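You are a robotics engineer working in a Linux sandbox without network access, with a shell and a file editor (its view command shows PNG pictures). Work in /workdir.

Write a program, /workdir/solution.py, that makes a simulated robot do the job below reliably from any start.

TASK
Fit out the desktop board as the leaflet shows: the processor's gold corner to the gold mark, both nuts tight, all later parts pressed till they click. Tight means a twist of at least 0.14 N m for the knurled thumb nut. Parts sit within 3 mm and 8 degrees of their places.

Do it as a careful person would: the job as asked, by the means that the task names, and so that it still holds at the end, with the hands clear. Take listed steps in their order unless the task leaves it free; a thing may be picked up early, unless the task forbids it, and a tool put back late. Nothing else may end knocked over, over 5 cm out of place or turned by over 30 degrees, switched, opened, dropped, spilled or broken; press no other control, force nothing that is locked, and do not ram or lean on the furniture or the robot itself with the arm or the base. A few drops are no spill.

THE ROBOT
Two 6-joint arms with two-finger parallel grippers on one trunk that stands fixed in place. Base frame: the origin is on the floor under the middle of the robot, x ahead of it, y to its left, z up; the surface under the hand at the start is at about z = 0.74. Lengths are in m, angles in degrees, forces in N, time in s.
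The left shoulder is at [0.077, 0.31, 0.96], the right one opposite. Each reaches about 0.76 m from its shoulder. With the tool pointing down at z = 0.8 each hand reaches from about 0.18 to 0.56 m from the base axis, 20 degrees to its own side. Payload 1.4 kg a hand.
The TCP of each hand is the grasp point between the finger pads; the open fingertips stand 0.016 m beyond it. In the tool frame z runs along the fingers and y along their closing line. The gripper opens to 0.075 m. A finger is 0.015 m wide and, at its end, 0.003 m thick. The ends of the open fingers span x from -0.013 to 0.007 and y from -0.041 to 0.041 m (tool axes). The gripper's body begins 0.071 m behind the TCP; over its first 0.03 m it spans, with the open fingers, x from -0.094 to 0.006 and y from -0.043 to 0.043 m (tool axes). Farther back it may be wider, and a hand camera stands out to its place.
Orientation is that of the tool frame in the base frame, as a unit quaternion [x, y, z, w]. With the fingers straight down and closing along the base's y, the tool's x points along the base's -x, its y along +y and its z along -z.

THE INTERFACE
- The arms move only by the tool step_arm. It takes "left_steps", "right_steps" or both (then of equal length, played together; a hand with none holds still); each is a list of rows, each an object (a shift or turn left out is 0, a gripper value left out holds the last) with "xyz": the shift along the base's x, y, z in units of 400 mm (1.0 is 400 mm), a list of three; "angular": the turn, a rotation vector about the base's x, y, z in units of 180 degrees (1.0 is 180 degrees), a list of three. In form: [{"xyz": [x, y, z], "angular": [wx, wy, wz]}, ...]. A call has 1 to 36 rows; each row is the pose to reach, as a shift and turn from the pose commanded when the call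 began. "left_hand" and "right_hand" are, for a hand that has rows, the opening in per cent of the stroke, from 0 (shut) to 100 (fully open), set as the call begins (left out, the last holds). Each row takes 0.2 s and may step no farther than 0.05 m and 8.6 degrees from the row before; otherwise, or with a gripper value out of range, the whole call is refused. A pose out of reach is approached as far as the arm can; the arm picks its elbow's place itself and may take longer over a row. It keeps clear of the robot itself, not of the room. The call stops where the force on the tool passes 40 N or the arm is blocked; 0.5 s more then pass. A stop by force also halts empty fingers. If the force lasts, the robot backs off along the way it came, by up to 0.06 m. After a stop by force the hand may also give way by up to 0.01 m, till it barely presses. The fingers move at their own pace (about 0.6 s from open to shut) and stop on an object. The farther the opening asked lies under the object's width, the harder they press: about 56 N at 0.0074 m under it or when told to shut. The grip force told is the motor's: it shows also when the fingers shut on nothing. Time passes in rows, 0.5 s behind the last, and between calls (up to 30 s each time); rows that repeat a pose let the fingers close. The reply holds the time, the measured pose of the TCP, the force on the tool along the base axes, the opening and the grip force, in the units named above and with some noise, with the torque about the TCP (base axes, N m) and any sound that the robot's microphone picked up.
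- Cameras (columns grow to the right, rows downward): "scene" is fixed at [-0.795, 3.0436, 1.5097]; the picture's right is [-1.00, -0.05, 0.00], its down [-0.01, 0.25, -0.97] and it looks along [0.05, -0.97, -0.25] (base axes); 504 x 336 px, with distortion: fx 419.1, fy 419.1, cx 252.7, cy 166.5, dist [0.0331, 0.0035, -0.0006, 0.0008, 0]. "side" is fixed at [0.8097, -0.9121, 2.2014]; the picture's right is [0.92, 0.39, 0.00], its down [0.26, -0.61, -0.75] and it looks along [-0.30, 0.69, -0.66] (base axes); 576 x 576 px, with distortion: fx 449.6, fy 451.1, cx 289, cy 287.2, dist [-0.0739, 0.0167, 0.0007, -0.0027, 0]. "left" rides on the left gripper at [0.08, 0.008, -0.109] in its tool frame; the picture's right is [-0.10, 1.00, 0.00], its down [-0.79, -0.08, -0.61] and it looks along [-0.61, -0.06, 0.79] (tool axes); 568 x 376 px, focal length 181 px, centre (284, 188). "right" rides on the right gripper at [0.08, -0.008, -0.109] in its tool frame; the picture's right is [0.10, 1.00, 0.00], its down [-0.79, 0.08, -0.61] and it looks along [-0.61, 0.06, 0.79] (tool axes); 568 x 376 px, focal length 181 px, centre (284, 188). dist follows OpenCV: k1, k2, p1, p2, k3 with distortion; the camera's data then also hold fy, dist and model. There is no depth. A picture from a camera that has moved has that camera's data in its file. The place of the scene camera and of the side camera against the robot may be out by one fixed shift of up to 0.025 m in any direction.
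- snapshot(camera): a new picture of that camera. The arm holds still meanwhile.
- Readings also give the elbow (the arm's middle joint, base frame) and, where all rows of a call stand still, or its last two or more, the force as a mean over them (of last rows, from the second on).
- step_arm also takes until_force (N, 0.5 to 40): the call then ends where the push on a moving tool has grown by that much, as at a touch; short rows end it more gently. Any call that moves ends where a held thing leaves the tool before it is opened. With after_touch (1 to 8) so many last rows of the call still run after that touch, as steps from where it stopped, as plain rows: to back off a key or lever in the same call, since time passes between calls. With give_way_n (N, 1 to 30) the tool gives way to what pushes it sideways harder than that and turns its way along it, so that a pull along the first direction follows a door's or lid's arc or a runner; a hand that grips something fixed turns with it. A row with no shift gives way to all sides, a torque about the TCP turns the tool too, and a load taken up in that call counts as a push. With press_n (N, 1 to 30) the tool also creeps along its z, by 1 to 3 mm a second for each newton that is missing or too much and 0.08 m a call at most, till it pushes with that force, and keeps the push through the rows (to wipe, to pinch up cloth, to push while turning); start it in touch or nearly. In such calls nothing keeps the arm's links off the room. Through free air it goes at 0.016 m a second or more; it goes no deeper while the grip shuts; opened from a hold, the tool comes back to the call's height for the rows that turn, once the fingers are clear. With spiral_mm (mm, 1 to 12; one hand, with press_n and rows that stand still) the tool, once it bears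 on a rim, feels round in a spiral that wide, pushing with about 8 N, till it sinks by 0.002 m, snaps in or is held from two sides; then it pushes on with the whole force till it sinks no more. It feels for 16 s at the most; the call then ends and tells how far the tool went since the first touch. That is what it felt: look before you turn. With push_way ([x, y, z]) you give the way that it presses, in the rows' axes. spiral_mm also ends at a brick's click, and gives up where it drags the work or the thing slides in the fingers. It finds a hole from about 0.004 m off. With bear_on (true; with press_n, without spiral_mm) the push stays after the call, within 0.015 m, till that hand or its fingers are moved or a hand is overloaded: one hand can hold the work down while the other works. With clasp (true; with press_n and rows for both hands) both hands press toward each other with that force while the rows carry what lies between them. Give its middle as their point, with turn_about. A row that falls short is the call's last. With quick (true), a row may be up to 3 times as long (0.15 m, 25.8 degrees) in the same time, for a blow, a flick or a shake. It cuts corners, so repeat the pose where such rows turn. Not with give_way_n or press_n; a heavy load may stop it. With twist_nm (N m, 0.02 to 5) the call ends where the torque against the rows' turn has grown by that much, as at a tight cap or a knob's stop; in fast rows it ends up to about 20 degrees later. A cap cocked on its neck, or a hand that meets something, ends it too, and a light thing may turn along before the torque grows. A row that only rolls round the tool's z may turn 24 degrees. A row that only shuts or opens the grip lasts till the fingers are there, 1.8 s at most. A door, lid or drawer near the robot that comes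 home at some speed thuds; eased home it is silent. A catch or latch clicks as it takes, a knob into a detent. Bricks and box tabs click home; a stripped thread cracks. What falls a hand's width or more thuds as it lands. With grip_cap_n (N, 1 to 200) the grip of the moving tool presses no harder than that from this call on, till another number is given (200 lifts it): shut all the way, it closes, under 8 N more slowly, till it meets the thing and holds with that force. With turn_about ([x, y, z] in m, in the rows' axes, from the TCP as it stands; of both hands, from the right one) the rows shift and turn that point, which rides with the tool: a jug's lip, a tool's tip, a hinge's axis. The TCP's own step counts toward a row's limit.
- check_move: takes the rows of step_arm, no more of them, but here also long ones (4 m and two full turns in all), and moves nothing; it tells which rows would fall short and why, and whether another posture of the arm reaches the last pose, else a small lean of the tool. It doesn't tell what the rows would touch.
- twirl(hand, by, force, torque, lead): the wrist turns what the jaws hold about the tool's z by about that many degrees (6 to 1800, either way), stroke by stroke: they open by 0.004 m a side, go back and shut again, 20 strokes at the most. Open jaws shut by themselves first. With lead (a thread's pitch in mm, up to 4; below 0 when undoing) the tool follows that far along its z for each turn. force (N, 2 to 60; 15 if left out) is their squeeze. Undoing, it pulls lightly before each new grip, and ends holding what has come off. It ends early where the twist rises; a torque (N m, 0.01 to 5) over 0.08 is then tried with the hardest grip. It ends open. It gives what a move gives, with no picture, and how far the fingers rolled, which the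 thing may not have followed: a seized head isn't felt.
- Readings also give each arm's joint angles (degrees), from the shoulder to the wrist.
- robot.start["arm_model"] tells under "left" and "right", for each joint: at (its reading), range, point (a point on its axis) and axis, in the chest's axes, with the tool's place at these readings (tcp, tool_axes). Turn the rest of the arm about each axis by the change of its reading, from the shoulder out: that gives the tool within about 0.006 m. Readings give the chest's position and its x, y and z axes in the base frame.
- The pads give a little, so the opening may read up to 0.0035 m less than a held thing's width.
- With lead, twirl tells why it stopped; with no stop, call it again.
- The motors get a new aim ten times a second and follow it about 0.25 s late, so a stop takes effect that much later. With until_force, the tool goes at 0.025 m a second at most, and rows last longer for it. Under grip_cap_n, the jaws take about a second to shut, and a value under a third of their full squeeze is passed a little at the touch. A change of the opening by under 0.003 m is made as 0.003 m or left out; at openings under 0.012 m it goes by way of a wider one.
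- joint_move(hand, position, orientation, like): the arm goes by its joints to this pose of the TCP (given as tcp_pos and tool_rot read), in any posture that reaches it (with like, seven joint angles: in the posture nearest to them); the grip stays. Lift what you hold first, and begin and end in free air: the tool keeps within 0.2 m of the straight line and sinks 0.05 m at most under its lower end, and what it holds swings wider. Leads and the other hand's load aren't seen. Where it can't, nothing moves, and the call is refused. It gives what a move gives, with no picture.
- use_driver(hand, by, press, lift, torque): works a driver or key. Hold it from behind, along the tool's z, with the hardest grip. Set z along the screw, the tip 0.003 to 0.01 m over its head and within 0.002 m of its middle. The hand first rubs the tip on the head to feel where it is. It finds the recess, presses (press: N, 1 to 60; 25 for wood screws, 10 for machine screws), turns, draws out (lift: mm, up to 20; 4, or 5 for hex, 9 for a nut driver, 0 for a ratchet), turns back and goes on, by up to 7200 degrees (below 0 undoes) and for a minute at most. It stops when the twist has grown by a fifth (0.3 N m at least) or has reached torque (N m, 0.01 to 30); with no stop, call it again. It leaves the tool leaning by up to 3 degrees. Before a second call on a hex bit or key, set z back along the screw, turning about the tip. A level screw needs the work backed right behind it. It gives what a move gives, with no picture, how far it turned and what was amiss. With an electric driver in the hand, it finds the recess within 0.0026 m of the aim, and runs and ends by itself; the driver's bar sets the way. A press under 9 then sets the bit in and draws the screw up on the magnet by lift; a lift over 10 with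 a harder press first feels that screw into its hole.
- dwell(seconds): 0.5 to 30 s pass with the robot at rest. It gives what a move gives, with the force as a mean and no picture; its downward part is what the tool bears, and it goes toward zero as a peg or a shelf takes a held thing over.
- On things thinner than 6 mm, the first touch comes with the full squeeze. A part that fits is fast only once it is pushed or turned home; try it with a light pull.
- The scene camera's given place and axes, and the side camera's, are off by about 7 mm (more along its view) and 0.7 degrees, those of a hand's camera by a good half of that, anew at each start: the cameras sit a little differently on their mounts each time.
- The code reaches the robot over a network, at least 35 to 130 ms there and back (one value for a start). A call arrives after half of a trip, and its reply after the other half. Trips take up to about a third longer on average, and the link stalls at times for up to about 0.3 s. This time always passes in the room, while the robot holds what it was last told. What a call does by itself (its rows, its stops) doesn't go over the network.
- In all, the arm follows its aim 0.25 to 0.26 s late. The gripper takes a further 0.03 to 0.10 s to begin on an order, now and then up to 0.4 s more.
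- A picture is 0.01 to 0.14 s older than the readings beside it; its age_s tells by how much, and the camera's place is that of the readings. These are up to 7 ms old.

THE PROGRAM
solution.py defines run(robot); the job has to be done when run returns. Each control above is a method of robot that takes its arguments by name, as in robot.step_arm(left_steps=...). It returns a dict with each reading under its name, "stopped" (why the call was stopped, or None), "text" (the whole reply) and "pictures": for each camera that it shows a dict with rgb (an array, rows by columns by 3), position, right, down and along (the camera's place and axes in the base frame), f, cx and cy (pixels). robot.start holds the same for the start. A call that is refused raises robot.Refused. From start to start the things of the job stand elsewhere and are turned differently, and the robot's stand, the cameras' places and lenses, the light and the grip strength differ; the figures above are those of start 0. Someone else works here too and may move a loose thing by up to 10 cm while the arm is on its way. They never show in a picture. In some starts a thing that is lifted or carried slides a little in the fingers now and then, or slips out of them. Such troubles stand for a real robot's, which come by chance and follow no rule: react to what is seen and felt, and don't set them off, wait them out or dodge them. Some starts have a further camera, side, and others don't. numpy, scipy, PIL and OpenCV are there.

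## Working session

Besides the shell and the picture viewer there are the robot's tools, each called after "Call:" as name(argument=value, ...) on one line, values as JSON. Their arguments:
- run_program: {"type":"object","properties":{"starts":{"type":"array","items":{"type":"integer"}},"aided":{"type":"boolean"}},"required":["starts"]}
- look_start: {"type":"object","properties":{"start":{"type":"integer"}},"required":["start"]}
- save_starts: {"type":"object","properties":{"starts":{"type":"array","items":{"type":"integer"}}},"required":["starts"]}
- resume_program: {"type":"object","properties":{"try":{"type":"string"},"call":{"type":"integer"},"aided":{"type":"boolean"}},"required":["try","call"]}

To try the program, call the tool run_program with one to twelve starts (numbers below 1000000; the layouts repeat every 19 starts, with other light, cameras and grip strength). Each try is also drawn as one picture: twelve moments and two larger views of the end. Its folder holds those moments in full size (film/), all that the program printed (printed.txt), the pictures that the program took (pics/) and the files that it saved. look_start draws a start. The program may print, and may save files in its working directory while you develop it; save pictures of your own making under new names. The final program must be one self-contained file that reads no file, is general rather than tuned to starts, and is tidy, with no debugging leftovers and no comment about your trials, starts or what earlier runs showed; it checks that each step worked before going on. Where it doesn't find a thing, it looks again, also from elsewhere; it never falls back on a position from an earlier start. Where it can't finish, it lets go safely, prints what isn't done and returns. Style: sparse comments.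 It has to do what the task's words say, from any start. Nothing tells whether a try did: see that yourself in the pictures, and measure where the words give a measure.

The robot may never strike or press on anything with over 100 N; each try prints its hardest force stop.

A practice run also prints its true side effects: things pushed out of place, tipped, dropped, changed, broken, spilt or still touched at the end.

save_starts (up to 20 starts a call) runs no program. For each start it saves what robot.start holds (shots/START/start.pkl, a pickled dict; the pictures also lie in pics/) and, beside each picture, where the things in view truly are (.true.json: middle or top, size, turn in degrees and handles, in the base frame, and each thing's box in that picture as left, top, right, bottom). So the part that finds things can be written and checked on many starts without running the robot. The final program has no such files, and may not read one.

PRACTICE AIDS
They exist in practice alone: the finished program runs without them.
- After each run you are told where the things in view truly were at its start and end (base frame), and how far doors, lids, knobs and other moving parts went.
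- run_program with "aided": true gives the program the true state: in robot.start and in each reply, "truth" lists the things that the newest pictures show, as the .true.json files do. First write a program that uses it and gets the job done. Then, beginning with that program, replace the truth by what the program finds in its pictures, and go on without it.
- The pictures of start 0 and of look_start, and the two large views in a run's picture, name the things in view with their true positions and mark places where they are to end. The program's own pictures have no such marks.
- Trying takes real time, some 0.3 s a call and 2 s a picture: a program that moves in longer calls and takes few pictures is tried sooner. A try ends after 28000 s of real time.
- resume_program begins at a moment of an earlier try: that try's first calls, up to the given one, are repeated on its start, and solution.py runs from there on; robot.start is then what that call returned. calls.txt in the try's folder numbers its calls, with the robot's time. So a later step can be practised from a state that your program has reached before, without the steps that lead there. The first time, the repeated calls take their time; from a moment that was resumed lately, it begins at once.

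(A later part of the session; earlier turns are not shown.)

View /workdir/v/a.png

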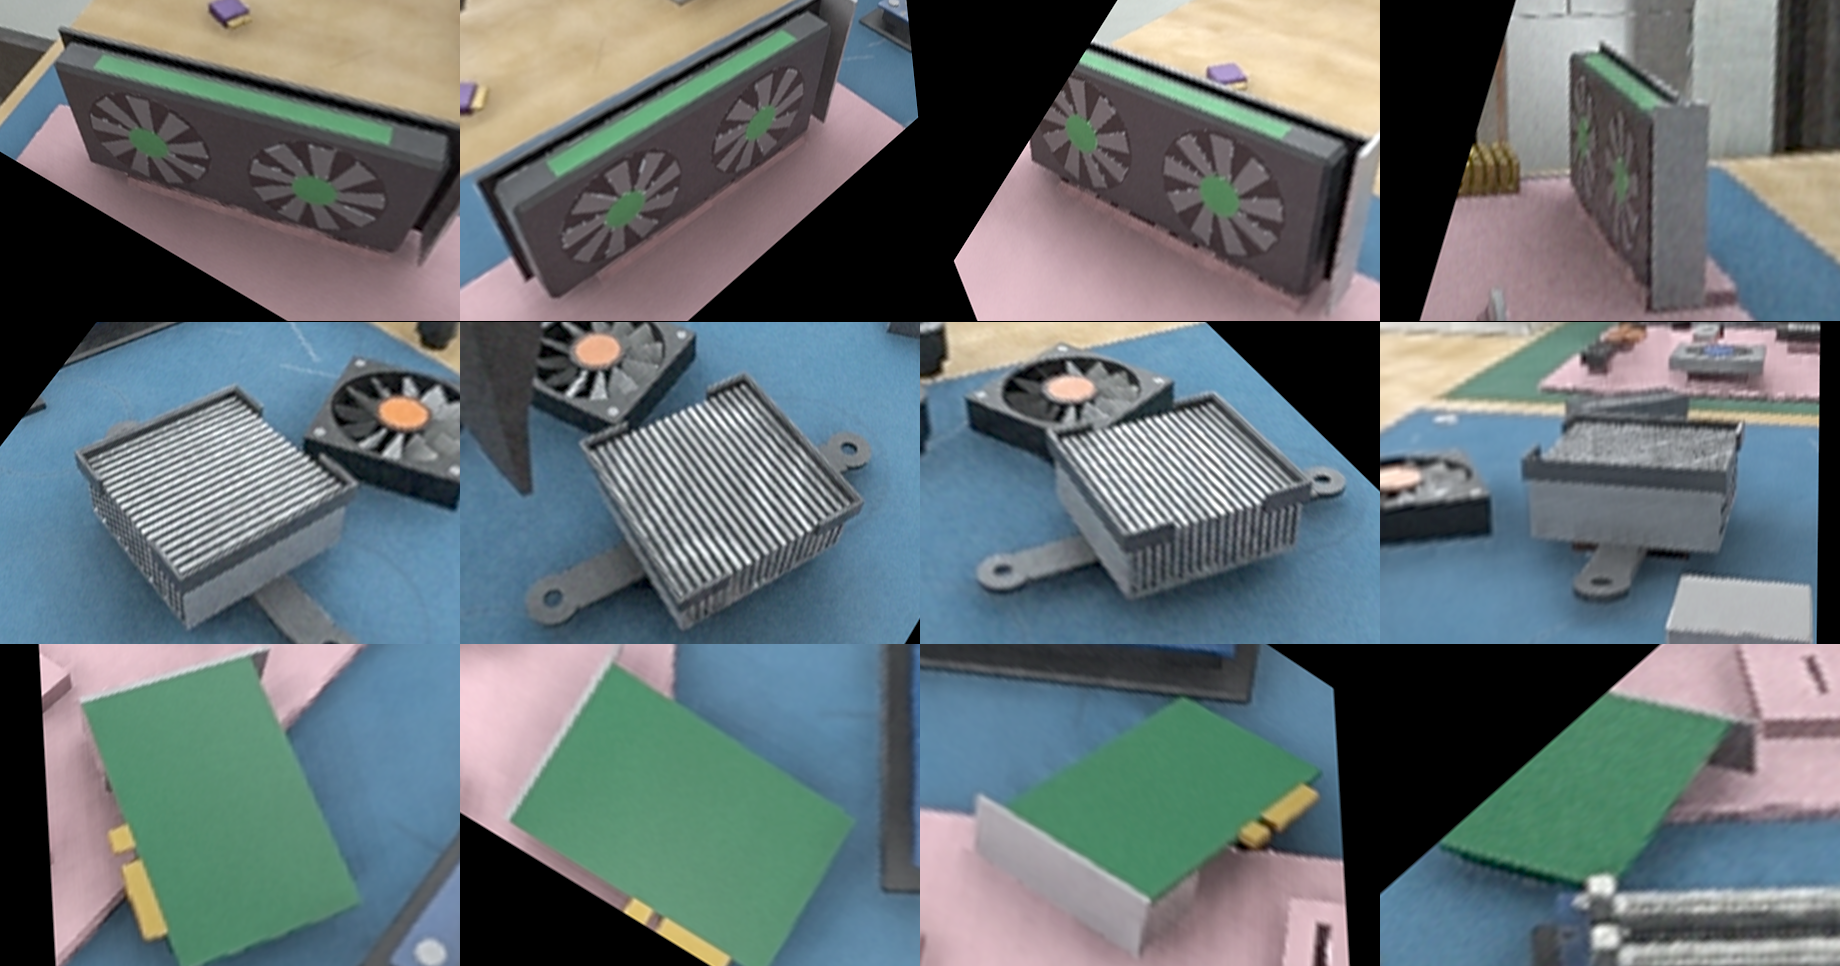

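View /workdir/v/b.png

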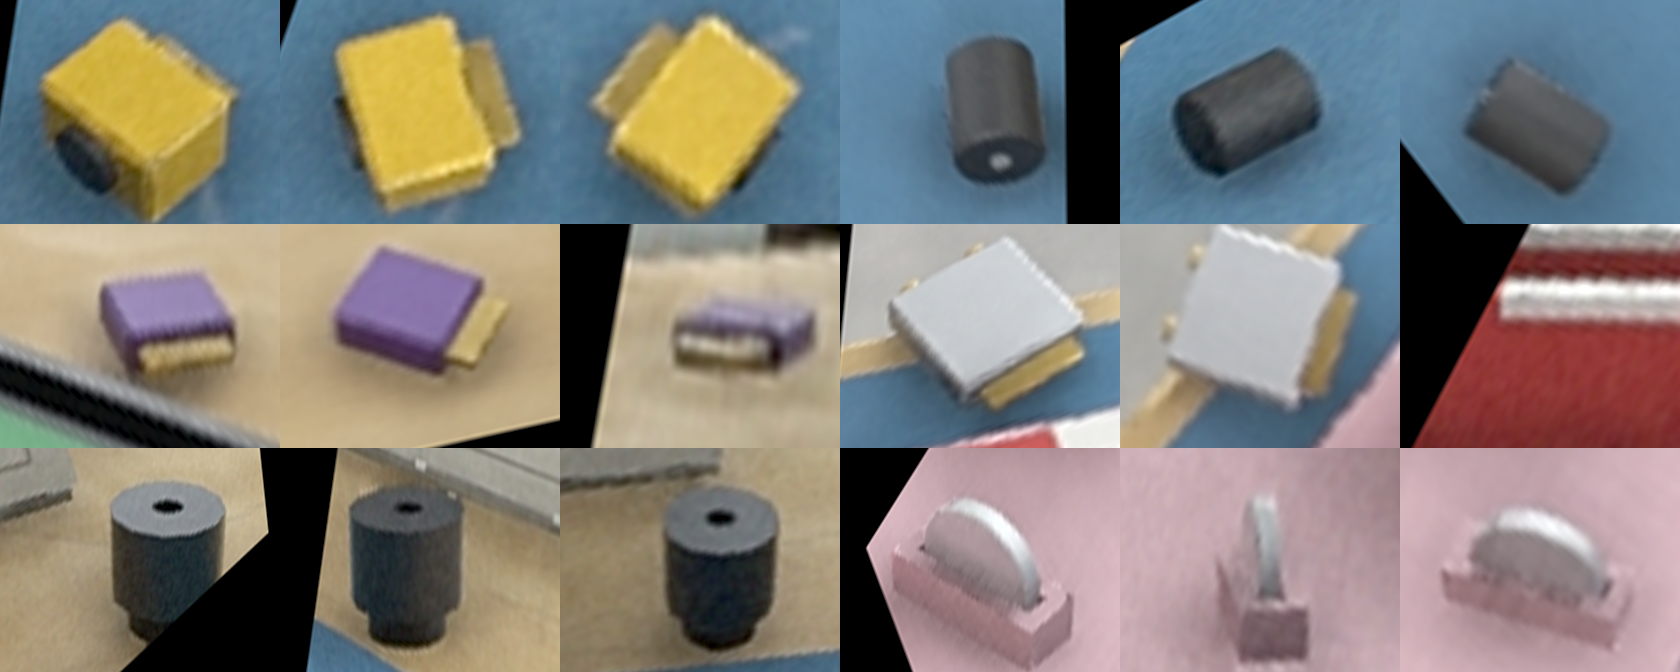

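```bash
cd /workdir; ls -la . dev runs v | head -100
```

```text
.:
total 840
drwxr-xr-x  8 agent agent   4096 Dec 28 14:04 .
drwxr-xr-x 22 root  root    4096 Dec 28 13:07 ..
drwxr-xr-x  2 agent agent   4096 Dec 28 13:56 dev
-rw-r--r--  1 agent agent    975 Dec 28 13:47 kin8.pkl
-rw-r--r--  1 agent agent   1484 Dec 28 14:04 look.py
drwxr-xr-x  2 agent agent   4096 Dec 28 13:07 pics
-rw-r--r--  1 agent agent   7181 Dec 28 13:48 poses8.pkl
drwxr-xr-x  7 agent agent   4096 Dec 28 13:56 runs
-rw-r--r--  1 agent agent   4781 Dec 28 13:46 sfm.py
-rw-r--r--  1 agent agent 732986 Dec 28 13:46 sfm8.pkl
drwxr-xr-x 21 agent agent   4096 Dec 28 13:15 shots
-rw-r--r--  1 agent agent    953 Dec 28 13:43 show.py
-rw-r--r--  1 agent agent   6221 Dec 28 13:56 solution.py
drwxr-xr-x  3 agent agent   4096 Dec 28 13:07 start0
-rw-r--r--  1 agent agent    630 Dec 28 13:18 t1.py
-rw-r--r--  1 agent agent    466 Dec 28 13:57 t10.py
-rw-r--r--  1 agent agent    413 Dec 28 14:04 t11.py
-rw-r--r--  1 agent agent    236 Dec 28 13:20 t2.py
-rw-r--r--  1 agent agent    735 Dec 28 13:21 t3.py
-rw-r--r--  1 agent agent    447 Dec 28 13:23 t4.py
-rw-r--r--  1 agent agent    493 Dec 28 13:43 t5.py
-rw-r--r--  1 agent agent   1870 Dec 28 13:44 t6.py
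-rw-r--r--  1 agent agent   2336 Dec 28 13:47 t7.py
-rw-r--r--  1 agent agent   1664 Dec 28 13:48 t8.py
-rw-r--r--  1 agent agent    833 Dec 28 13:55 t9.py
-rw-r--r--  1 agent agent    576 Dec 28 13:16 tab.py
drwxr-xr-x  2 agent agent   4096 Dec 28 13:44 v
-rw-r--r--  1 agent agent    346 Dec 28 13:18 vw.py

dev:
total 28
drwxr-xr-x 2 agent agent 4096 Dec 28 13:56 .
drwxr-xr-x 8 agent agent 4096 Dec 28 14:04 ..
-rw-r--r-- 1 agent agent 2107 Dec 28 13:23 arm0.py
-rw-r--r-- 1 agent agent 2722 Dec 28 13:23 kin.py
-rw-r--r-- 1 agent agent 1261 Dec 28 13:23 run1.py
-rw-r--r-- 1 agent agent 1520 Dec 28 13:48 run2.py
-rw-r--r-- 1 agent agent 1392 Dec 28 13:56 run3.py

runs:
total 28
drwxr-xr-x 7 agent agent 4096 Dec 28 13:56 .
drwxr-xr-x 8 agent agent 4096 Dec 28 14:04 ..
drwxr-xr-x 3 agent agent 4096 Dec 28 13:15 002_start1
drwxr-xr-x 4 agent agent 4096 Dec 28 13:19 003_start0
drwxr-xr-x 4 agent agent 4096 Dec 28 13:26 004_start8
drwxr-xr-x 4 agent agent 4096 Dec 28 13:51 005_start8
drwxr-xr-x 4 agent agent 4096 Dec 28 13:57 006_start8

v:
total 17736
drwxr-xr-x 2 agent agent    4096 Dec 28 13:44 .
drwxr-xr-x 8 agent agent    4096 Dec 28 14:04 ..
-rw-r--r-- 1 agent agent 1865151 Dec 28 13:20 006_right.png
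-rw-r--r-- 1 agent agent 1831470 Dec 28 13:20 009_right.png
-rw-r--r-- 1 agent agent 2297109 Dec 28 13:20 020_left.png
-rw-r--r-- 1 agent agent 2311587 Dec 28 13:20 022_left.png
-rw-r--r-- 1 agent agent 2307855 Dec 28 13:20 024_left.png
-rw-r--r-- 1 agent agent 2038445 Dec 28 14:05 a.png
-rw-r--r-- 1 agent agent 1072687 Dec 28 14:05 b.png
-rw-r--r-- 1 agent agent 1516700 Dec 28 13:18 c.png
-rw-r--r-- 1 agent agent 2895289 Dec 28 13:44 leaflet.png
```

```bash
cd /workdir; cat dev/kin.py dev/arm0.py; cat show.py look.py
```

```text
import numpy as np, cv2, pickle, time
from scipy.spatial.transform import Rotation as Rot

SIDE = {'left': 1, 'right': -1}
TOOL = np.array([[0., 0, 1], [0, 1, 0], [-1, 0, 0]])
LOW = np.radians([-140, -88, -76, -88, -88, -118])
HIGH = np.radians([140, 118, 85, 88, 88, 118])


def rx(a):
    c, s = np.cos(a), np.sin(a)
    return np.array([[1, 0, 0], [0, c, -s], [0, s, c]])


def ry(a):
    c, s = np.cos(a), np.sin(a)
    return np.array([[c, 0, s], [0, 1, 0], [-s, 0, c]])


def rz(a):
    c, s = np.cos(a), np.sin(a)
    return np.array([[c, -s, 0], [s, c, 0], [0, 0, 1]])


def pose(R=np.eye(3), p=(0, 0, 0)):
    T = np.eye(4)
    T[:3, :3], T[:3, 3] = R, p
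    return T


def inv(T):
    return pose(T[:3, :3].T, -T[:3, :3].T @ T[:3, 3])


def rotvec(R):
    return Rot.from_matrix(R).as_rotvec()


def fk(side, q, frames=False):
    p, R, out = np.array([0.06, 0.3 * SIDE[side], 0.96]), np.eye(3), []
    links = [(rz, 2, (0.02, 0, 0)), (ry, 1, (0, 0, 0.264)), (ry, 1, (0.245, 0, 0.06)),
             (ry, 1, (0.074, 0, 0)), (rz, 2, (0, 0, 0)), (rx, 0, (0.1663, 0, -0.044))]
    for (turn, axis, link), a in zip(links, q):
        out.append((p, R[:, axis]))
        R = R @ turn(a)
        p = p + R @ link
    T = pose(R @ TOOL, p)
    return (T, out) if frames else T


def ik(side, T, margin=0.0):
    R = T[:3, :3] @ TOOL.T
    w = T[:3, 3] - R @ (0.1663, 0, -0.044) - (0.06, 0.3 * SIDE[side], 0.96)
    a1 = np.arctan2(w[1], w[0])
    R = rz(-a1) @ R
    pitch = np.arctan2(-R[2, 0], R[0, 0])
    a5 = np.arcsin(np.clip(R[1, 0], -1, 1))
    a6 = np.arctan2(-R[1, 2], R[1, 1])
    x = np.hypot(w[0], w[1]) - 0.02 - 0.074 * np.cos(pitch)
    z = w[2] + 0.074 * np.sin(pitch)
    d, a, b = np.hypot(x, z), 0.264, np.hypot(0.245, 0.06)
    if d > a + b - 1e-4 - margin or d < 0.08:
        return None
    bend = np.arccos((d * d - a * a - b * b) / (2 * a * b))
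    a2 = np.arctan2(x, z) - np.arctan2(b * np.sin(bend), a + b * np.cos(bend))
    a3 = bend - np.arctan2(0.245, 0.06)
    q = np.array([a1, a2, a3, pitch - a2 - a3, a5, a6])
    return q if np.all(q > LOW + 8 * margin * np.array([1,1,0,1,1,1])) and np.all(q < HIGH - 8 * margin) else None


def ori(yaw=0, tilt=0, roll=0):
    return rz(np.radians(yaw)) @ ry(-np.radians(tilt)) @ np.diag([-1., 1, -1]) @ rz(np.radians(roll))


def read_pose(r, side):
    return pose(Rot.from_quat(r[side + '_tool_rot']).as_matrix(), r[side + '_tcp_pos'])


def read_q(r, side):
    q, s = np.radians(r[side + '_joint angles']), SIDE[side]
    return np.array([-s * q[0], q[1], q[3] - np.pi / 2, q[4], s * (q[5] - np.pi / 2), -s * q[6]])


def cam_pose(p):
    return pose(Rot.from_matrix(np.array([p['right'], p['down'], p['along']]).T).as_matrix(), p['position'])

LOG = []

class Arm:
    def __init__(s, robot, side):
        s.r, s.side = robot, side
        s.last = robot.start
        s.T = read_pose(s.last, side)
        s.q = ik(side, s.T)
    def rows(s, Ts):
        return [{'xyz': list((T[:3, 3] - s.T[:3, 3]) / 0.4), 'angular': list(rotvec(T[:3, :3] @ s.T[:3, :3].T) / np.pi)} for T in Ts]
    def play(s, Ts, hand=None, **kw):
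        for i in range(0, len(Ts), 36):
            a = {s.side + '_steps': s.rows(Ts[i:i + 36])}
            if hand is not None: a[s.side + '_hand'] = hand
            s.last = s.r.step_arm(**a, **kw)
            s.T = Ts[i:i + 36][-1]
            s.q = ik(s.side, s.T)
            LOG.append(('move', s.side, s.T, s.last))
            if s.last['stopped'] or 'reach' in s.last['text']: print('!!', s.last['text'])
    def line(s, T, step=0.04):
        d = T[:3, 3] - s.T[:3, 3]
        w = rotvec(T[:3, :3] @ s.T[:3, :3].T)
        n = int(max(1, np.ceil(np.linalg.norm(d) / step), np.ceil(np.degrees(np.linalg.norm(w)) / 7)))
        return [pose(Rot.from_rotvec(w * t).as_matrix() @ s.T[:3, :3], s.T[:3, 3] + d * t) for t in np.arange(1, n + 1) / n]
    def jline(s, T):
        q = ik(s.side, T)
        n = 1
        while True:
            Ts = [fk(s.side, s.q + (q - s.q) * t) for t in np.arange(n + 1) / n]
            if all(np.linalg.norm(a[:3, 3] - b[:3, 3]) < 0.04 and np.linalg.norm(rotvec(a[:3, :3] @ b[:3, :3].T)) < 0.13 for a, b in zip(Ts, Ts[1:])):
                return Ts[1:]
            n += 1
    def goto(s, T, hand=None, **kw):
        Ts = s.line(T)
        if any(ik(s.side, t, 0.001) is None for t in Ts): Ts = s.jline(T)
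        s.play(Ts + [T], hand, **kw)
    def snap(s):
        r = s.r.snapshot(camera=s.side)
        LOG.append(('snap', s.side, s.T, dict(r, **{k: v for k, v in s.last.items() if k not in r})))
        return r

def reach(side, p, roll=0, tilt=0, yaw=None):
    az = np.degrees(np.arctan2(p[1] - 0.3 * SIDE[side], p[0] - 0.06)) if yaw is None else yaw
    for t in range(tilt, 90, 2):
        T = pose(ori(az, t, roll), p)
        if ik(side, T, 0.008) is not None: return T
import sys,pickle,cv2,numpy as np
def snaps(run):
    return [l for l in pickle.load(open(f'runs/{run}/log.pkl','rb')) if l[0]=='snap']
def img(l):
    return l[3]['pictures'][l[1]]['rgb']
def sheet(ims,cols,out,k=1,labels=None):
    h=max(i.shape[0] for i in ims);w=max(i.shape[1] for i in ims)
    rows=(len(ims)+cols-1)//cols
    S=np.zeros((int(h*k)*rows,int(w*k)*cols,3),np.uint8)
    for n,i in enumerate(ims):
        i=cv2.resize(np.ascontiguousarray(i),(int(i.shape[1]*k),int(i.shape[0]*k)),interpolation=cv2.INTER_CUBIC if k>=1 else cv2.INTER_AREA)
        if labels is not None: cv2.putText(i,str(labels[n]),(3,14),0,.5,(255,255,0),1)
        y,x=int(h*k)*(n//cols),int(w*k)*(n%cols)
        S[y:y+i.shape[0],x:x+i.shape[1]]=i
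    cv2.imwrite(out,S[...,::-1])
if __name__=='__main__':
    S=snaps(sys.argv[1]);ids=[int(a) for a in sys.argv[4:]]
    sheet([img(S[i])[::-1,::-1] for i in ids],int(sys.argv[3]),'v/a.png',float(sys.argv[2]),ids)
from sfm import *
def virt(im,C,p,half,s):
    d=np.array(p)-C[:3,3];D=np.linalg.norm(d);z=d/D
    x=np.cross(z,[0,0,1]) if z[2]>-.97 else np.cross(z,[1,0,0]);x/=np.linalg.norm(x);y=np.cross(z,x)
    W,H=int(2*half[0]*s),int(2*half[1]*s)
    Kv=np.array([[s*D,0,W/2],[0,s*D,H/2],[0,0,1]]);R=np.c_[x,y,z]
    Hm=K@C[:3,:3].T@R@np.linalg.inv(Kv)
    return cv2.warpPerspective(im,Hm,(W,H),flags=cv2.INTER_CUBIC|cv2.WARP_INVERSE_MAP),np.linalg.inv(Hm)
def best(C,p,rad,n,sep=18):
    sc=[]
    for i,c in enumerate(C):
        pts=np.array(p)+rad*np.array([[0,0,0],[1,0,0],[-1,0,0],[0,1,0],[0,-1,0]])
        z=(pts-c[:3,3])@c[:3,2];uv=proj(c,pts).astype(int)
        if z.min()<.02 or (uv<0).any() or (uv>=[568,376]).any() or not GM[uv[:,1],uv[:,0]].all(): continue
        d=pts[0]-c[:3,3];sc.append((z[0]**1.5/np.linalg.norm(d)**.5,i,d/np.linalg.norm(d)))
    out=[]
    for s,i,d in sorted(sc,key=lambda a:a[0]):
        if all(d@e<np.cos(np.radians(sep)) for _,e in out): out.append((i,d))
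    return [i for i,_ in out[:n]]
def crops(S,C,p,half,s,n=4,gamma=.75,draw=None,sep=18):
    ims=[]
    for i in best(C,p,half[0]*.5,n,sep):
        o,Hi=virt(img(S[i]),C[i],p,half,s);o=np.clip((o/255.)**gamma*255,0,255).astype(np.uint8)
        if draw: draw(o,C[i],Hi)
        ims.append(o)
    return ims+[np.zeros((int(2*half[1]*s),int(2*half[0]*s),3),np.uint8)]*(n-len(ims))
def load8():
    ids,C=pickle.load(open('poses8.pkl','rb'));S=snaps('004_start8');return [S[i] for i in ids],C
```

View /workdir/v/leaflet.png

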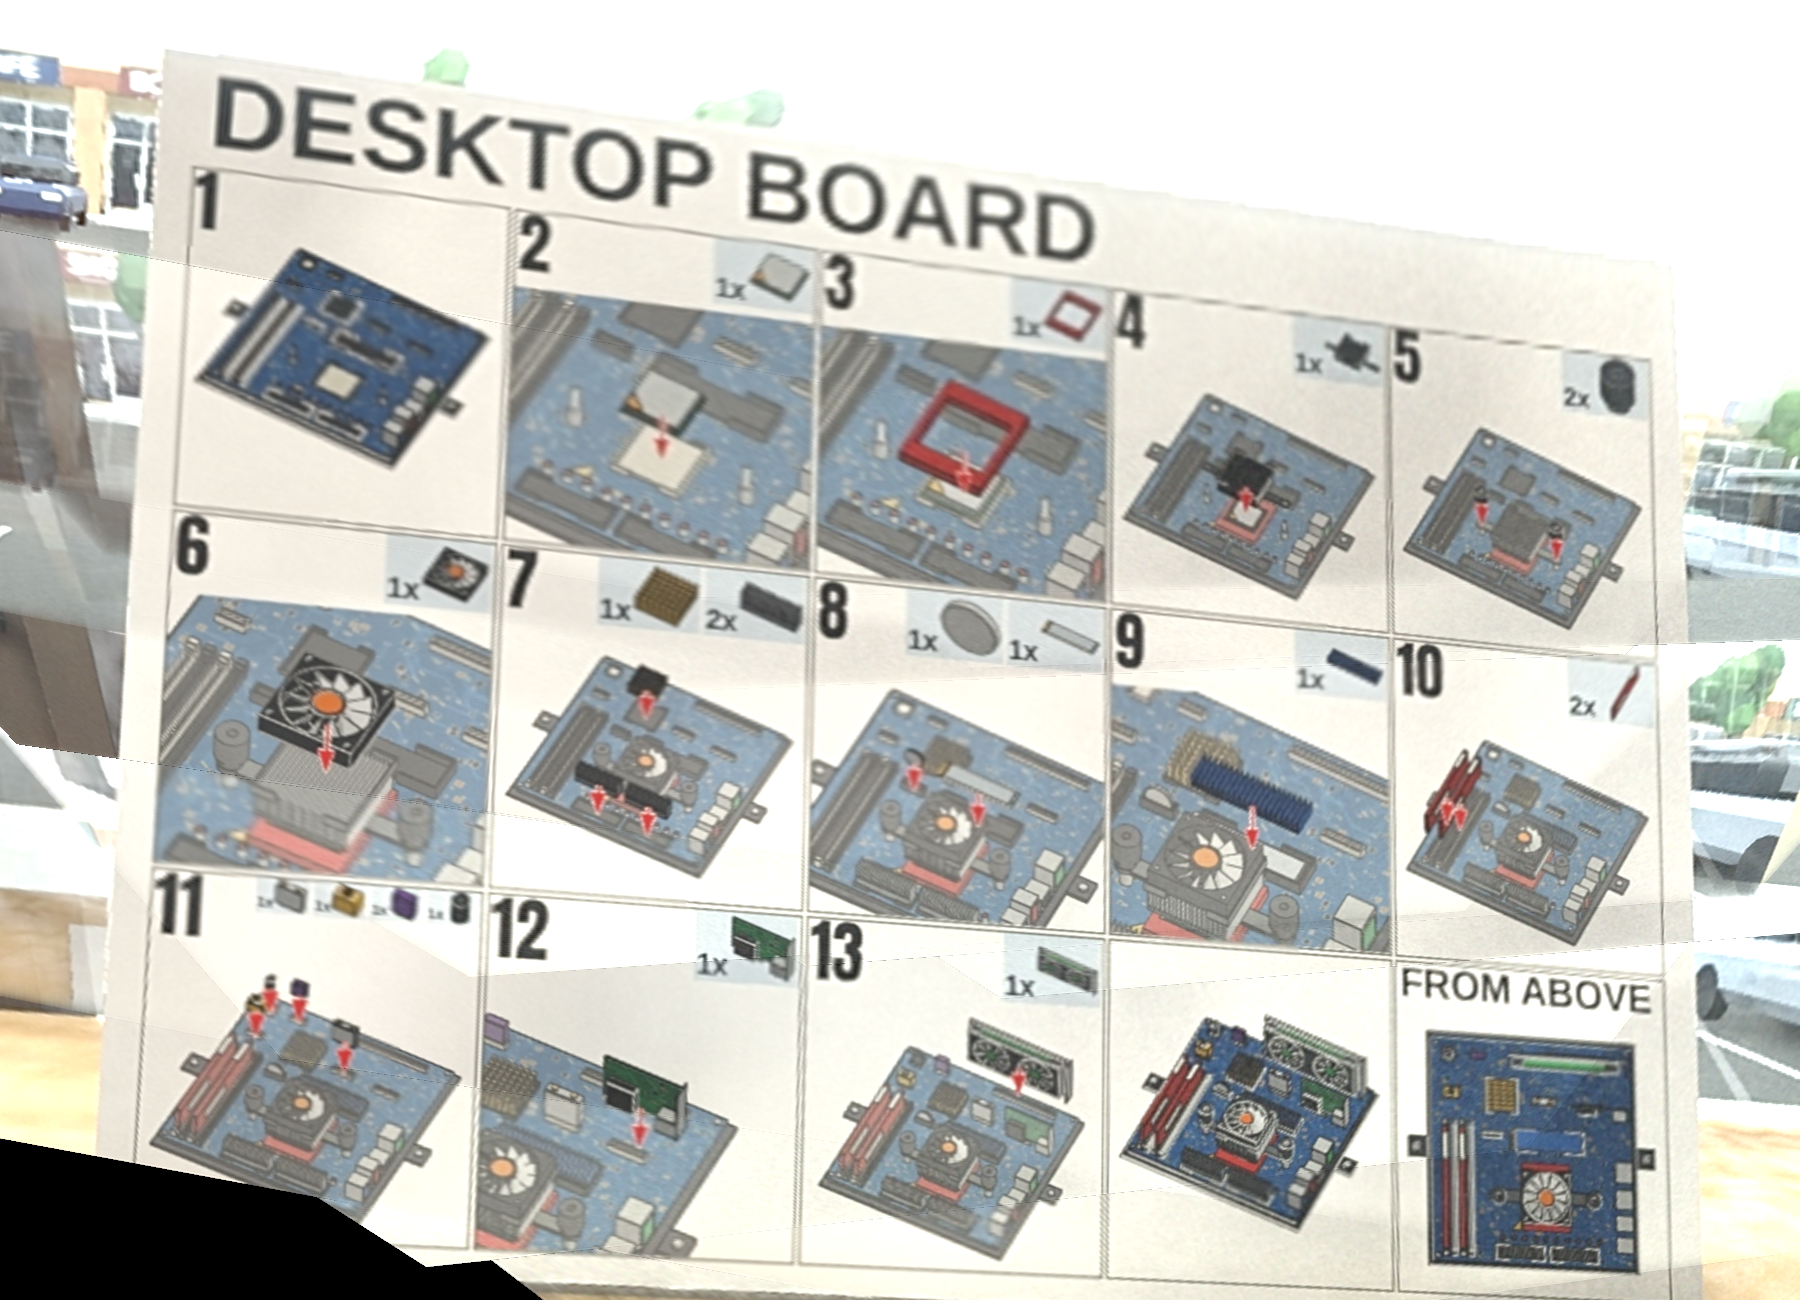

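```bash
cd /workdir; cat sfm.py t8.py; ls runs/004_start8 runs/004_start8/film | head -40; cat runs/004_start8/printed.txt | head -30; python3 - <<'E'
import json,glob
print(open('shots/8/pics/000_side.true.json').read()[:3000] if glob.glob('shots/8/pics/000_side.true.json') else glob.glob('shots/8/*/*'))
E
```

```text
exec(open('dev/kin.py').read())
from show import *
import scipy.sparse as sp, scipy.sparse.linalg as spl, sys
np.set_printoptions(precision=3,suppress=True,linewidth=170)
F,CX,CY=181.,283.5,187.5
K=np.array([[F,0,CX],[0,F,CY],[0,0,1.]])
GM=np.full((376,568),255,np.uint8);cv2.fillPoly(GM,[np.array([[228,158],[250,158],[250,250],[320,250],[320,158],[342,158],[428,255],[400,375],[170,375],[142,255]])],0)
def proj(C,P):
    c=(P-C[:3,3])@C[:3,:3];return c[...,:2]/c[...,2:]*F+[CX,CY]
def hit(C,uv,z):
    r=np.c_[(np.atleast_2d(uv)-[CX,CY])/F,np.ones(len(np.atleast_2d(uv)))]@C[:3,:3].T
    return C[:3,3]+r*((z-C[2,3])/r[:,2])[:,None]
def planeH(C,x0,y0,s,z):
    # ortho pixel (u,v) -> world (x0-v/s, y0-u/s)
    return K@C[:3,:3].T@np.c_[[0,-1/s,0],[-1/s,0,0],np.array([x0,y0,z])-C[:3,3]]
def ortho(im,C,x0,y0,s,z,W,H,mask=GM):
    Hm=planeH(C,x0,y0,s,z)
    o=cv2.warpPerspective(im,Hm,(W,H),flags=cv2.INTER_CUBIC|cv2.WARP_INVERSE_MAP)
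    m=cv2.warpPerspective(mask,Hm,(W,H),flags=cv2.INTER_NEAREST|cv2.WARP_INVERSE_MAP)
    X,Y=np.meshgrid(np.arange(W),np.arange(H));d=Hm[2,0]*X+Hm[2,1]*Y+Hm[2,2]
    m[d<0.01]=0
    J=np.abs(np.linalg.det(Hm)/np.maximum(d,.01)**3)*s*s*1e-6   # px^2 per mm^2
    return o,m,J,Hm
def ba(C,C0,P,obs,iters=8,sp_=0.01,sr=0.06,sig=0.5):
    ci,pi,uv=obs;nc,n=len(C),len(ci)
    for it in range(iters):
        R=C[ci,:3,:3];d=P[pi]-C[ci,:3,3];c=np.einsum('nji,nj->ni',R,d)
        r=c[:,:2]/c[:,2:]*F+[CX,CY]-uv
        D=np.zeros((n,2,3));D[:,0,0]=D[:,1,1]=F/c[:,2];D[:,:,2]=-F*c[:,:2]/c[:,2:]**2
        Jp=D@R.transpose(0,2,1);Jr=np.cross(Jp,d[:,None,:])
        e=np.linalg.norm(r,axis=1);sc=max(sig,4*0.5**it);w=1/np.sqrt(1+(e/sc)**2)/sig
        V=np.concatenate([-Jp,Jr,Jp],2)*w[:,None,None]
        cols=np.c_[6*ci[:,None]+np.arange(6),6*nc+3*pi[:,None]+np.arange(3)]
        J=sp.csr_matrix((V.ravel(),(np.repeat(np.arange(2*n),9),np.repeat(cols,2,0).ravel())),shape=(2*n,6*nc+3*len(P)))
        pw=np.r_[np.tile([1/sp_]*3+[1/sr]*3,nc),np.full(3*len(P),30.)]**2
        pr=np.r_[np.concatenate([np.r_[a[:3,3]-b[:3,3],rotvec(a[:3,:3]@b[:3,:3].T)] for a,b in zip(C,C0)]),np.zeros(3*len(P))]
        A=(J.T@J+sp.diags(pw)).tocsr();g=J.T@(r*w[:,None]).ravel()+pw*pr
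        U=A[:6*nc,:6*nc].toarray();Wm=A[:6*nc,6*nc:];Vb=A[6*nc:,6*nc:].tobsr((3,3));Vi=sp.bsr_matrix((np.linalg.inv(Vb.data),Vb.indices,Vb.indptr)).tocsr()
        dc=np.linalg.solve(U-(Wm@Vi@Wm.T).toarray(),-(g[:6*nc]-Wm@(Vi@g[6*nc:])))
        P=P+(Vi@(-g[6*nc:]-Wm.T@dc)).reshape(-1,3)
        C=np.array([pose(Rot.from_rotvec(x[3:]).as_matrix()@a[:3,:3],a[:3,3]+x[:3]) for a,x in zip(C,dc.reshape(-1,6))])
    print('ba',n,len(P),np.median(e),(e<1).mean())
    return C,P,e
def solve(run,ids=None):
    S=snaps(run)
    ids=ids or list(range(len(S)));S=[S[i] for i in ids]
    C0=np.array([cam_pose(l[3]['pictures'][l[1]]) for l in S]);C=C0.copy()
    sift=cv2.SIFT_create(2500,contrastThreshold=0.008);Fe=[]
    for l,c in zip(S,C0):
        o,m,J,Hm=ortho(cv2.cvtColor(img(l),cv2.COLOR_RGB2GRAY),c,c[0,3]+.3,c[1,3]+.3,1500,.745,900,700)
        m[J<0.1]=0;m=cv2.erode(m,np.ones((9,9)))
        k,d=sift.detectAndCompute(o,m);p=np.array([a.pt for a in k]);uv=cv2.perspectiveTransform(p[None],Hm)[0]
        Fe.append((uv,d,hit(c,uv,.745)))
    ci,pi,UV,P,E=[],[],[],[],[]
    for i in range(len(S)):
        for j in range(i):
            if np.linalg.norm(C0[i,:3,3]-C0[j,:3,3])>0.3: continue
            M=np.array([(a.queryIdx,a.trainIdx) for a,b in cv2.BFMatcher().knnMatch(Fe[i][1],Fe[j][1],k=2) if a.distance<.8*b.distance]).reshape(-1,2)
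            M=M[np.linalg.norm(Fe[i][2][M[:,0]]-Fe[j][2][M[:,1]],axis=1)<.05]
            if len(M)<15: continue
            G,inl=cv2.findHomography(Fe[i][2][M[:,0],:2]*1e3,Fe[j][2][M[:,1],:2]*1e3,cv2.RANSAC,4)
            if G is None or inl.sum()<15: continue
            for a,b in M[inl.ravel()>0]: E.append((i*4000+a,j*4000+b))
    E=np.array(E);from scipy.sparse.csgraph import connected_components
    n,lab=connected_components(sp.coo_matrix((np.ones(len(E)),(E[:,0],E[:,1])),shape=(4000*len(S),)*2),directed=False)
    G={}
    for k in np.unique(E): G.setdefault(lab[k],[]).append(divmod(k,4000))
    for g in G.values():
        if len({a for a,b in g})<len(g): continue
        for a,b in g: ci.append(a);pi.append(len(P));UV.append(Fe[a][0][b])
        P.append(np.median([Fe[a][2][b] for a,b in g],0))
    obs=np.array(ci),np.array(pi),np.array(UV)
    C,P,e=ba(C,C0,np.array(P),obs,25,sig=.3)
    print(np.bincount(obs[0][e<.7],minlength=len(S)))
    return S,C0,C,P,obs,e
if __name__=='__main__':
    ids=list(range(9,34))+list(range(43,72))
    S,C0,C,P,obs,e=solve('004_start8',ids)
    pickle.dump((ids,C0,C,P,obs,e),open('sfm8.pkl','wb'))
    #(i,(a-b)[:3,3]*1e3,np.degrees(rotvec(b[:3,:3].T@a[:3,:3])))
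from sfm import *
ids,C0,C,P,obs,e=pickle.load(open('sfm8.pkl','rb'))
x=pickle.load(open('kin8.pkl','rb'))
def tw(x): return pose(Rot.from_rotvec(x[3:]).as_matrix(),x[:3])
def gauge(T,s,o):
    global P
    for c in C:
        c[:3,3]=(c[:3,3]-o)*s;c[:]=T@c;c[:3,3]+=o
    P=((P-o)*s)@T[:3,:3].T+T[:3,3]+o
gauge(tw(x[:6]),1+x[6],np.array([.5,0,.74]))
n=np.bincount(obs[1][e<.4],minlength=len(P));good=n>=4
def fitp(m):
    A=np.c_[P[m,:2]-[.5,0],np.ones(m.sum())];z=P[m,2];c=np.r_[0,0,np.median(z)]
    for i in range(20):
        w=1/(1+((A@c-z)/max(.0002,.003*.7**i))**2);c=np.linalg.lstsq(A*w[:,None],z*w,rcond=None)[0]
    return c,m.sum()
b=good&(P[:,0]>.41)&(P[:,0]<.65)&(P[:,1]>-.17)&(P[:,1]<.06)
c,_=fitp(b);print(c,_)
gauge(pose(Rot.from_rotvec([-c[1],c[0],0]).as_matrix()),1,np.array([.5,0,.74]))
print(fitp(b)[0]*1e3)
h,ed=np.histogram(P[b,2],np.arange(.735,.775,.0005));print([(round(a*1e3,1),int(k)) for a,k in zip(ed,h) if k>3])
h,ed=np.histogram(P[good&~b,2],np.arange(.735,.775,.0005));print([(round(a*1e3,1),int(k)) for a,k in zip(ed,h) if k>3])
pickle.dump((ids,C),open('poses8.pkl','wb'))
S=snaps('004_start8');S=[S[i] for i in ids]
def mosaic(S,C,x0,y0,s,z,W,H,pw=2):
    acc=np.zeros((H,W,3),np.float32);ws=np.zeros((H,W),np.float32)+1e-20
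    X,Y=np.meshgrid(x0-np.arange(H)/s,y0-np.arange(W)/s,indexing='ij')
    for l,c in zip(S,C):
        o,m,J,_=ortho(img(l),c,x0,y0,s,z,W,H)
        cs=(c[2,3]-z)/np.sqrt((X-c[0,3])**2+(Y-c[1,3])**2+(c[2,3]-z)**2)
        w=(J*cs**6)**pw*(m>0);acc+=o*w[...,None];ws+=w
    return (acc/ws[...,None]).astype(np.uint8)
o=mosaic(S,C,.82,.45,1800,fitp(b)[0][2],1750,1000)
cv2.imwrite('v/a.png',o[...,::-1])
runs/004_start8:
calls.txt
film
film.png
log.pkl
pics
printed.txt
solution.py

runs/004_start8/film:
00_0s.png
01_10s.png
02_26s.png
03_38s.png
04_50s.png
05_62s.png
06_80s.png
07_91s.png
08_102s.png
09_115s.png
10_136s.png
11_146s.png
{"time_s": 0.0, "things": [{"name": "desktop processor", "centre": [0.324, -0.253, 0.756], "size": [0.04, 0.04, 0.007], "yaw": -84.0, "tilt": 0, "foot_top_z": [0.753, 0.76], "box": [228, 400, 241, 412]}, {"name": "socket frame", "centre": [0.344, -0.379, 0.757], "size": [0.058, 0.074, 0.008], "yaw": -84.0, "tilt": 0, "foot_top_z": [0.753, 0.761], "box": [202, 417, 224, 439]}, {"name": "finned cooler", "centre": [0.536, -0.275, 0.757], "size": [0.132, 0.062, 0.034], "yaw": -92.0, "tilt": 0, "foot_top_z": [0.74, 0.774], "box": [244, 437, 271, 461]}, {"name": "knurled thumb nut", "centre": [0.686, -0.194, 0.752], "size": [0.02, 0.02, 0.024], "yaw": 50.0, "tilt": 0, "foot_top_z": [0.74, 0.764], "box": [293, 462, 298, 468]}, {"name": "knurled thumb nut", "centre": [0.69, -0.238, 0.752], "size": [0.02, 0.02, 0.024], "yaw": -10.0, "tilt": 0, "foot_top_z": [0.74, 0.764], "box": [285, 471, 290, 476]}, {"name": "cooler fan", "centre": [0.623, -0.277, 0.747], "size": [0.058, 0.058, 0.015], "yaw": 28.0, "tilt": 0, "foot_top_z": [0.74, 0.755], "box": [261, 456, 280, 477]}, {"name": "red memory stick", "centre": [0.388, 0.341, 0.763], "size": [0.007, 0.133,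 0.034], "yaw": -90.0, "tilt": 0, "foot_top_z": [0.746, 0.78], "box": [329, 331, 349, 351]}, {"name": "red memory stick", "centre": [0.388, 0.295, 0.763], "size": [0.007, 0.133, 0.034], "yaw": -90.0, "tilt": 0, "foot_top_z": [0.746, 0.78], "box": [322, 335, 343, 356]}, {"name": "stick drive", "centre": [0.405, -0.261, 0.755], "size": [0.08, 0.022, 0.004], "yaw": -84.0, "tilt": 0, "foot_top_z": [0.753, 0.757], "box": [235, 414, 251, 430]}, {"name": "drive heat sink", "centre": [0.42, -0.37, 0.758], "size": [0.08, 0.022, 0.011], "yaw": -84.0, "tilt": 0, "foot_top_z": [0.753, 0.764], "box": [214, 432, 232, 450]}, {"name": "long heat sink", "centre": [0.566, -0.425, 0.747], "size": [0.056, 0.014, 0.024], "yaw": 40.0, "tilt": 90, "foot_top_z": [0.74, 0.754], "box": [225, 475, 240, 485]}, {"name": "long heat sink", "centre": [0.326, 0.063, 0.747], "size": [0.056, 0.014, 0.024], "yaw": -1.0, "tilt": 90, "foot_top_z": [0.74, 0.754], "box": [284, 360, 294, 371]}, {"name": "square heat sink", "centre": [0.556, 0.361, 0.752], "size": [0.036, 0.036, 0.015], "yaw": 0.0, "tilt": 0, "foot_top_z": [0.745, 0.76], "box": [360, 358, 370, 368]}, {"name": "twin fan video card", "centre": [0.601, 0.261, 0.781], "size": [0.147, 0.017, 0.07], "yaw": -90.0, "tilt": 0, "foot_top_z": [0.746, 0.816], "box": [346, 367, 372, 393]}, {"name": "fast network card", "centre": [0.401, 0.151, 0.748], "size": [0.069, 0.016, 0.054], "yaw": 60.0, "tilt": 91, "foot_top_z": [0.732, 0.764], "box": [305, 360, 321, 371]}, {"name": "wireless module", "centre": [0.421, 0.391, 0.744], "size": [0.03, 0.009, 0.032], "yaw": -159.0, "tilt": 90, "foot_top_z": [0.74, 0.749], "box": [346, 338, 354, 345]}]}
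```

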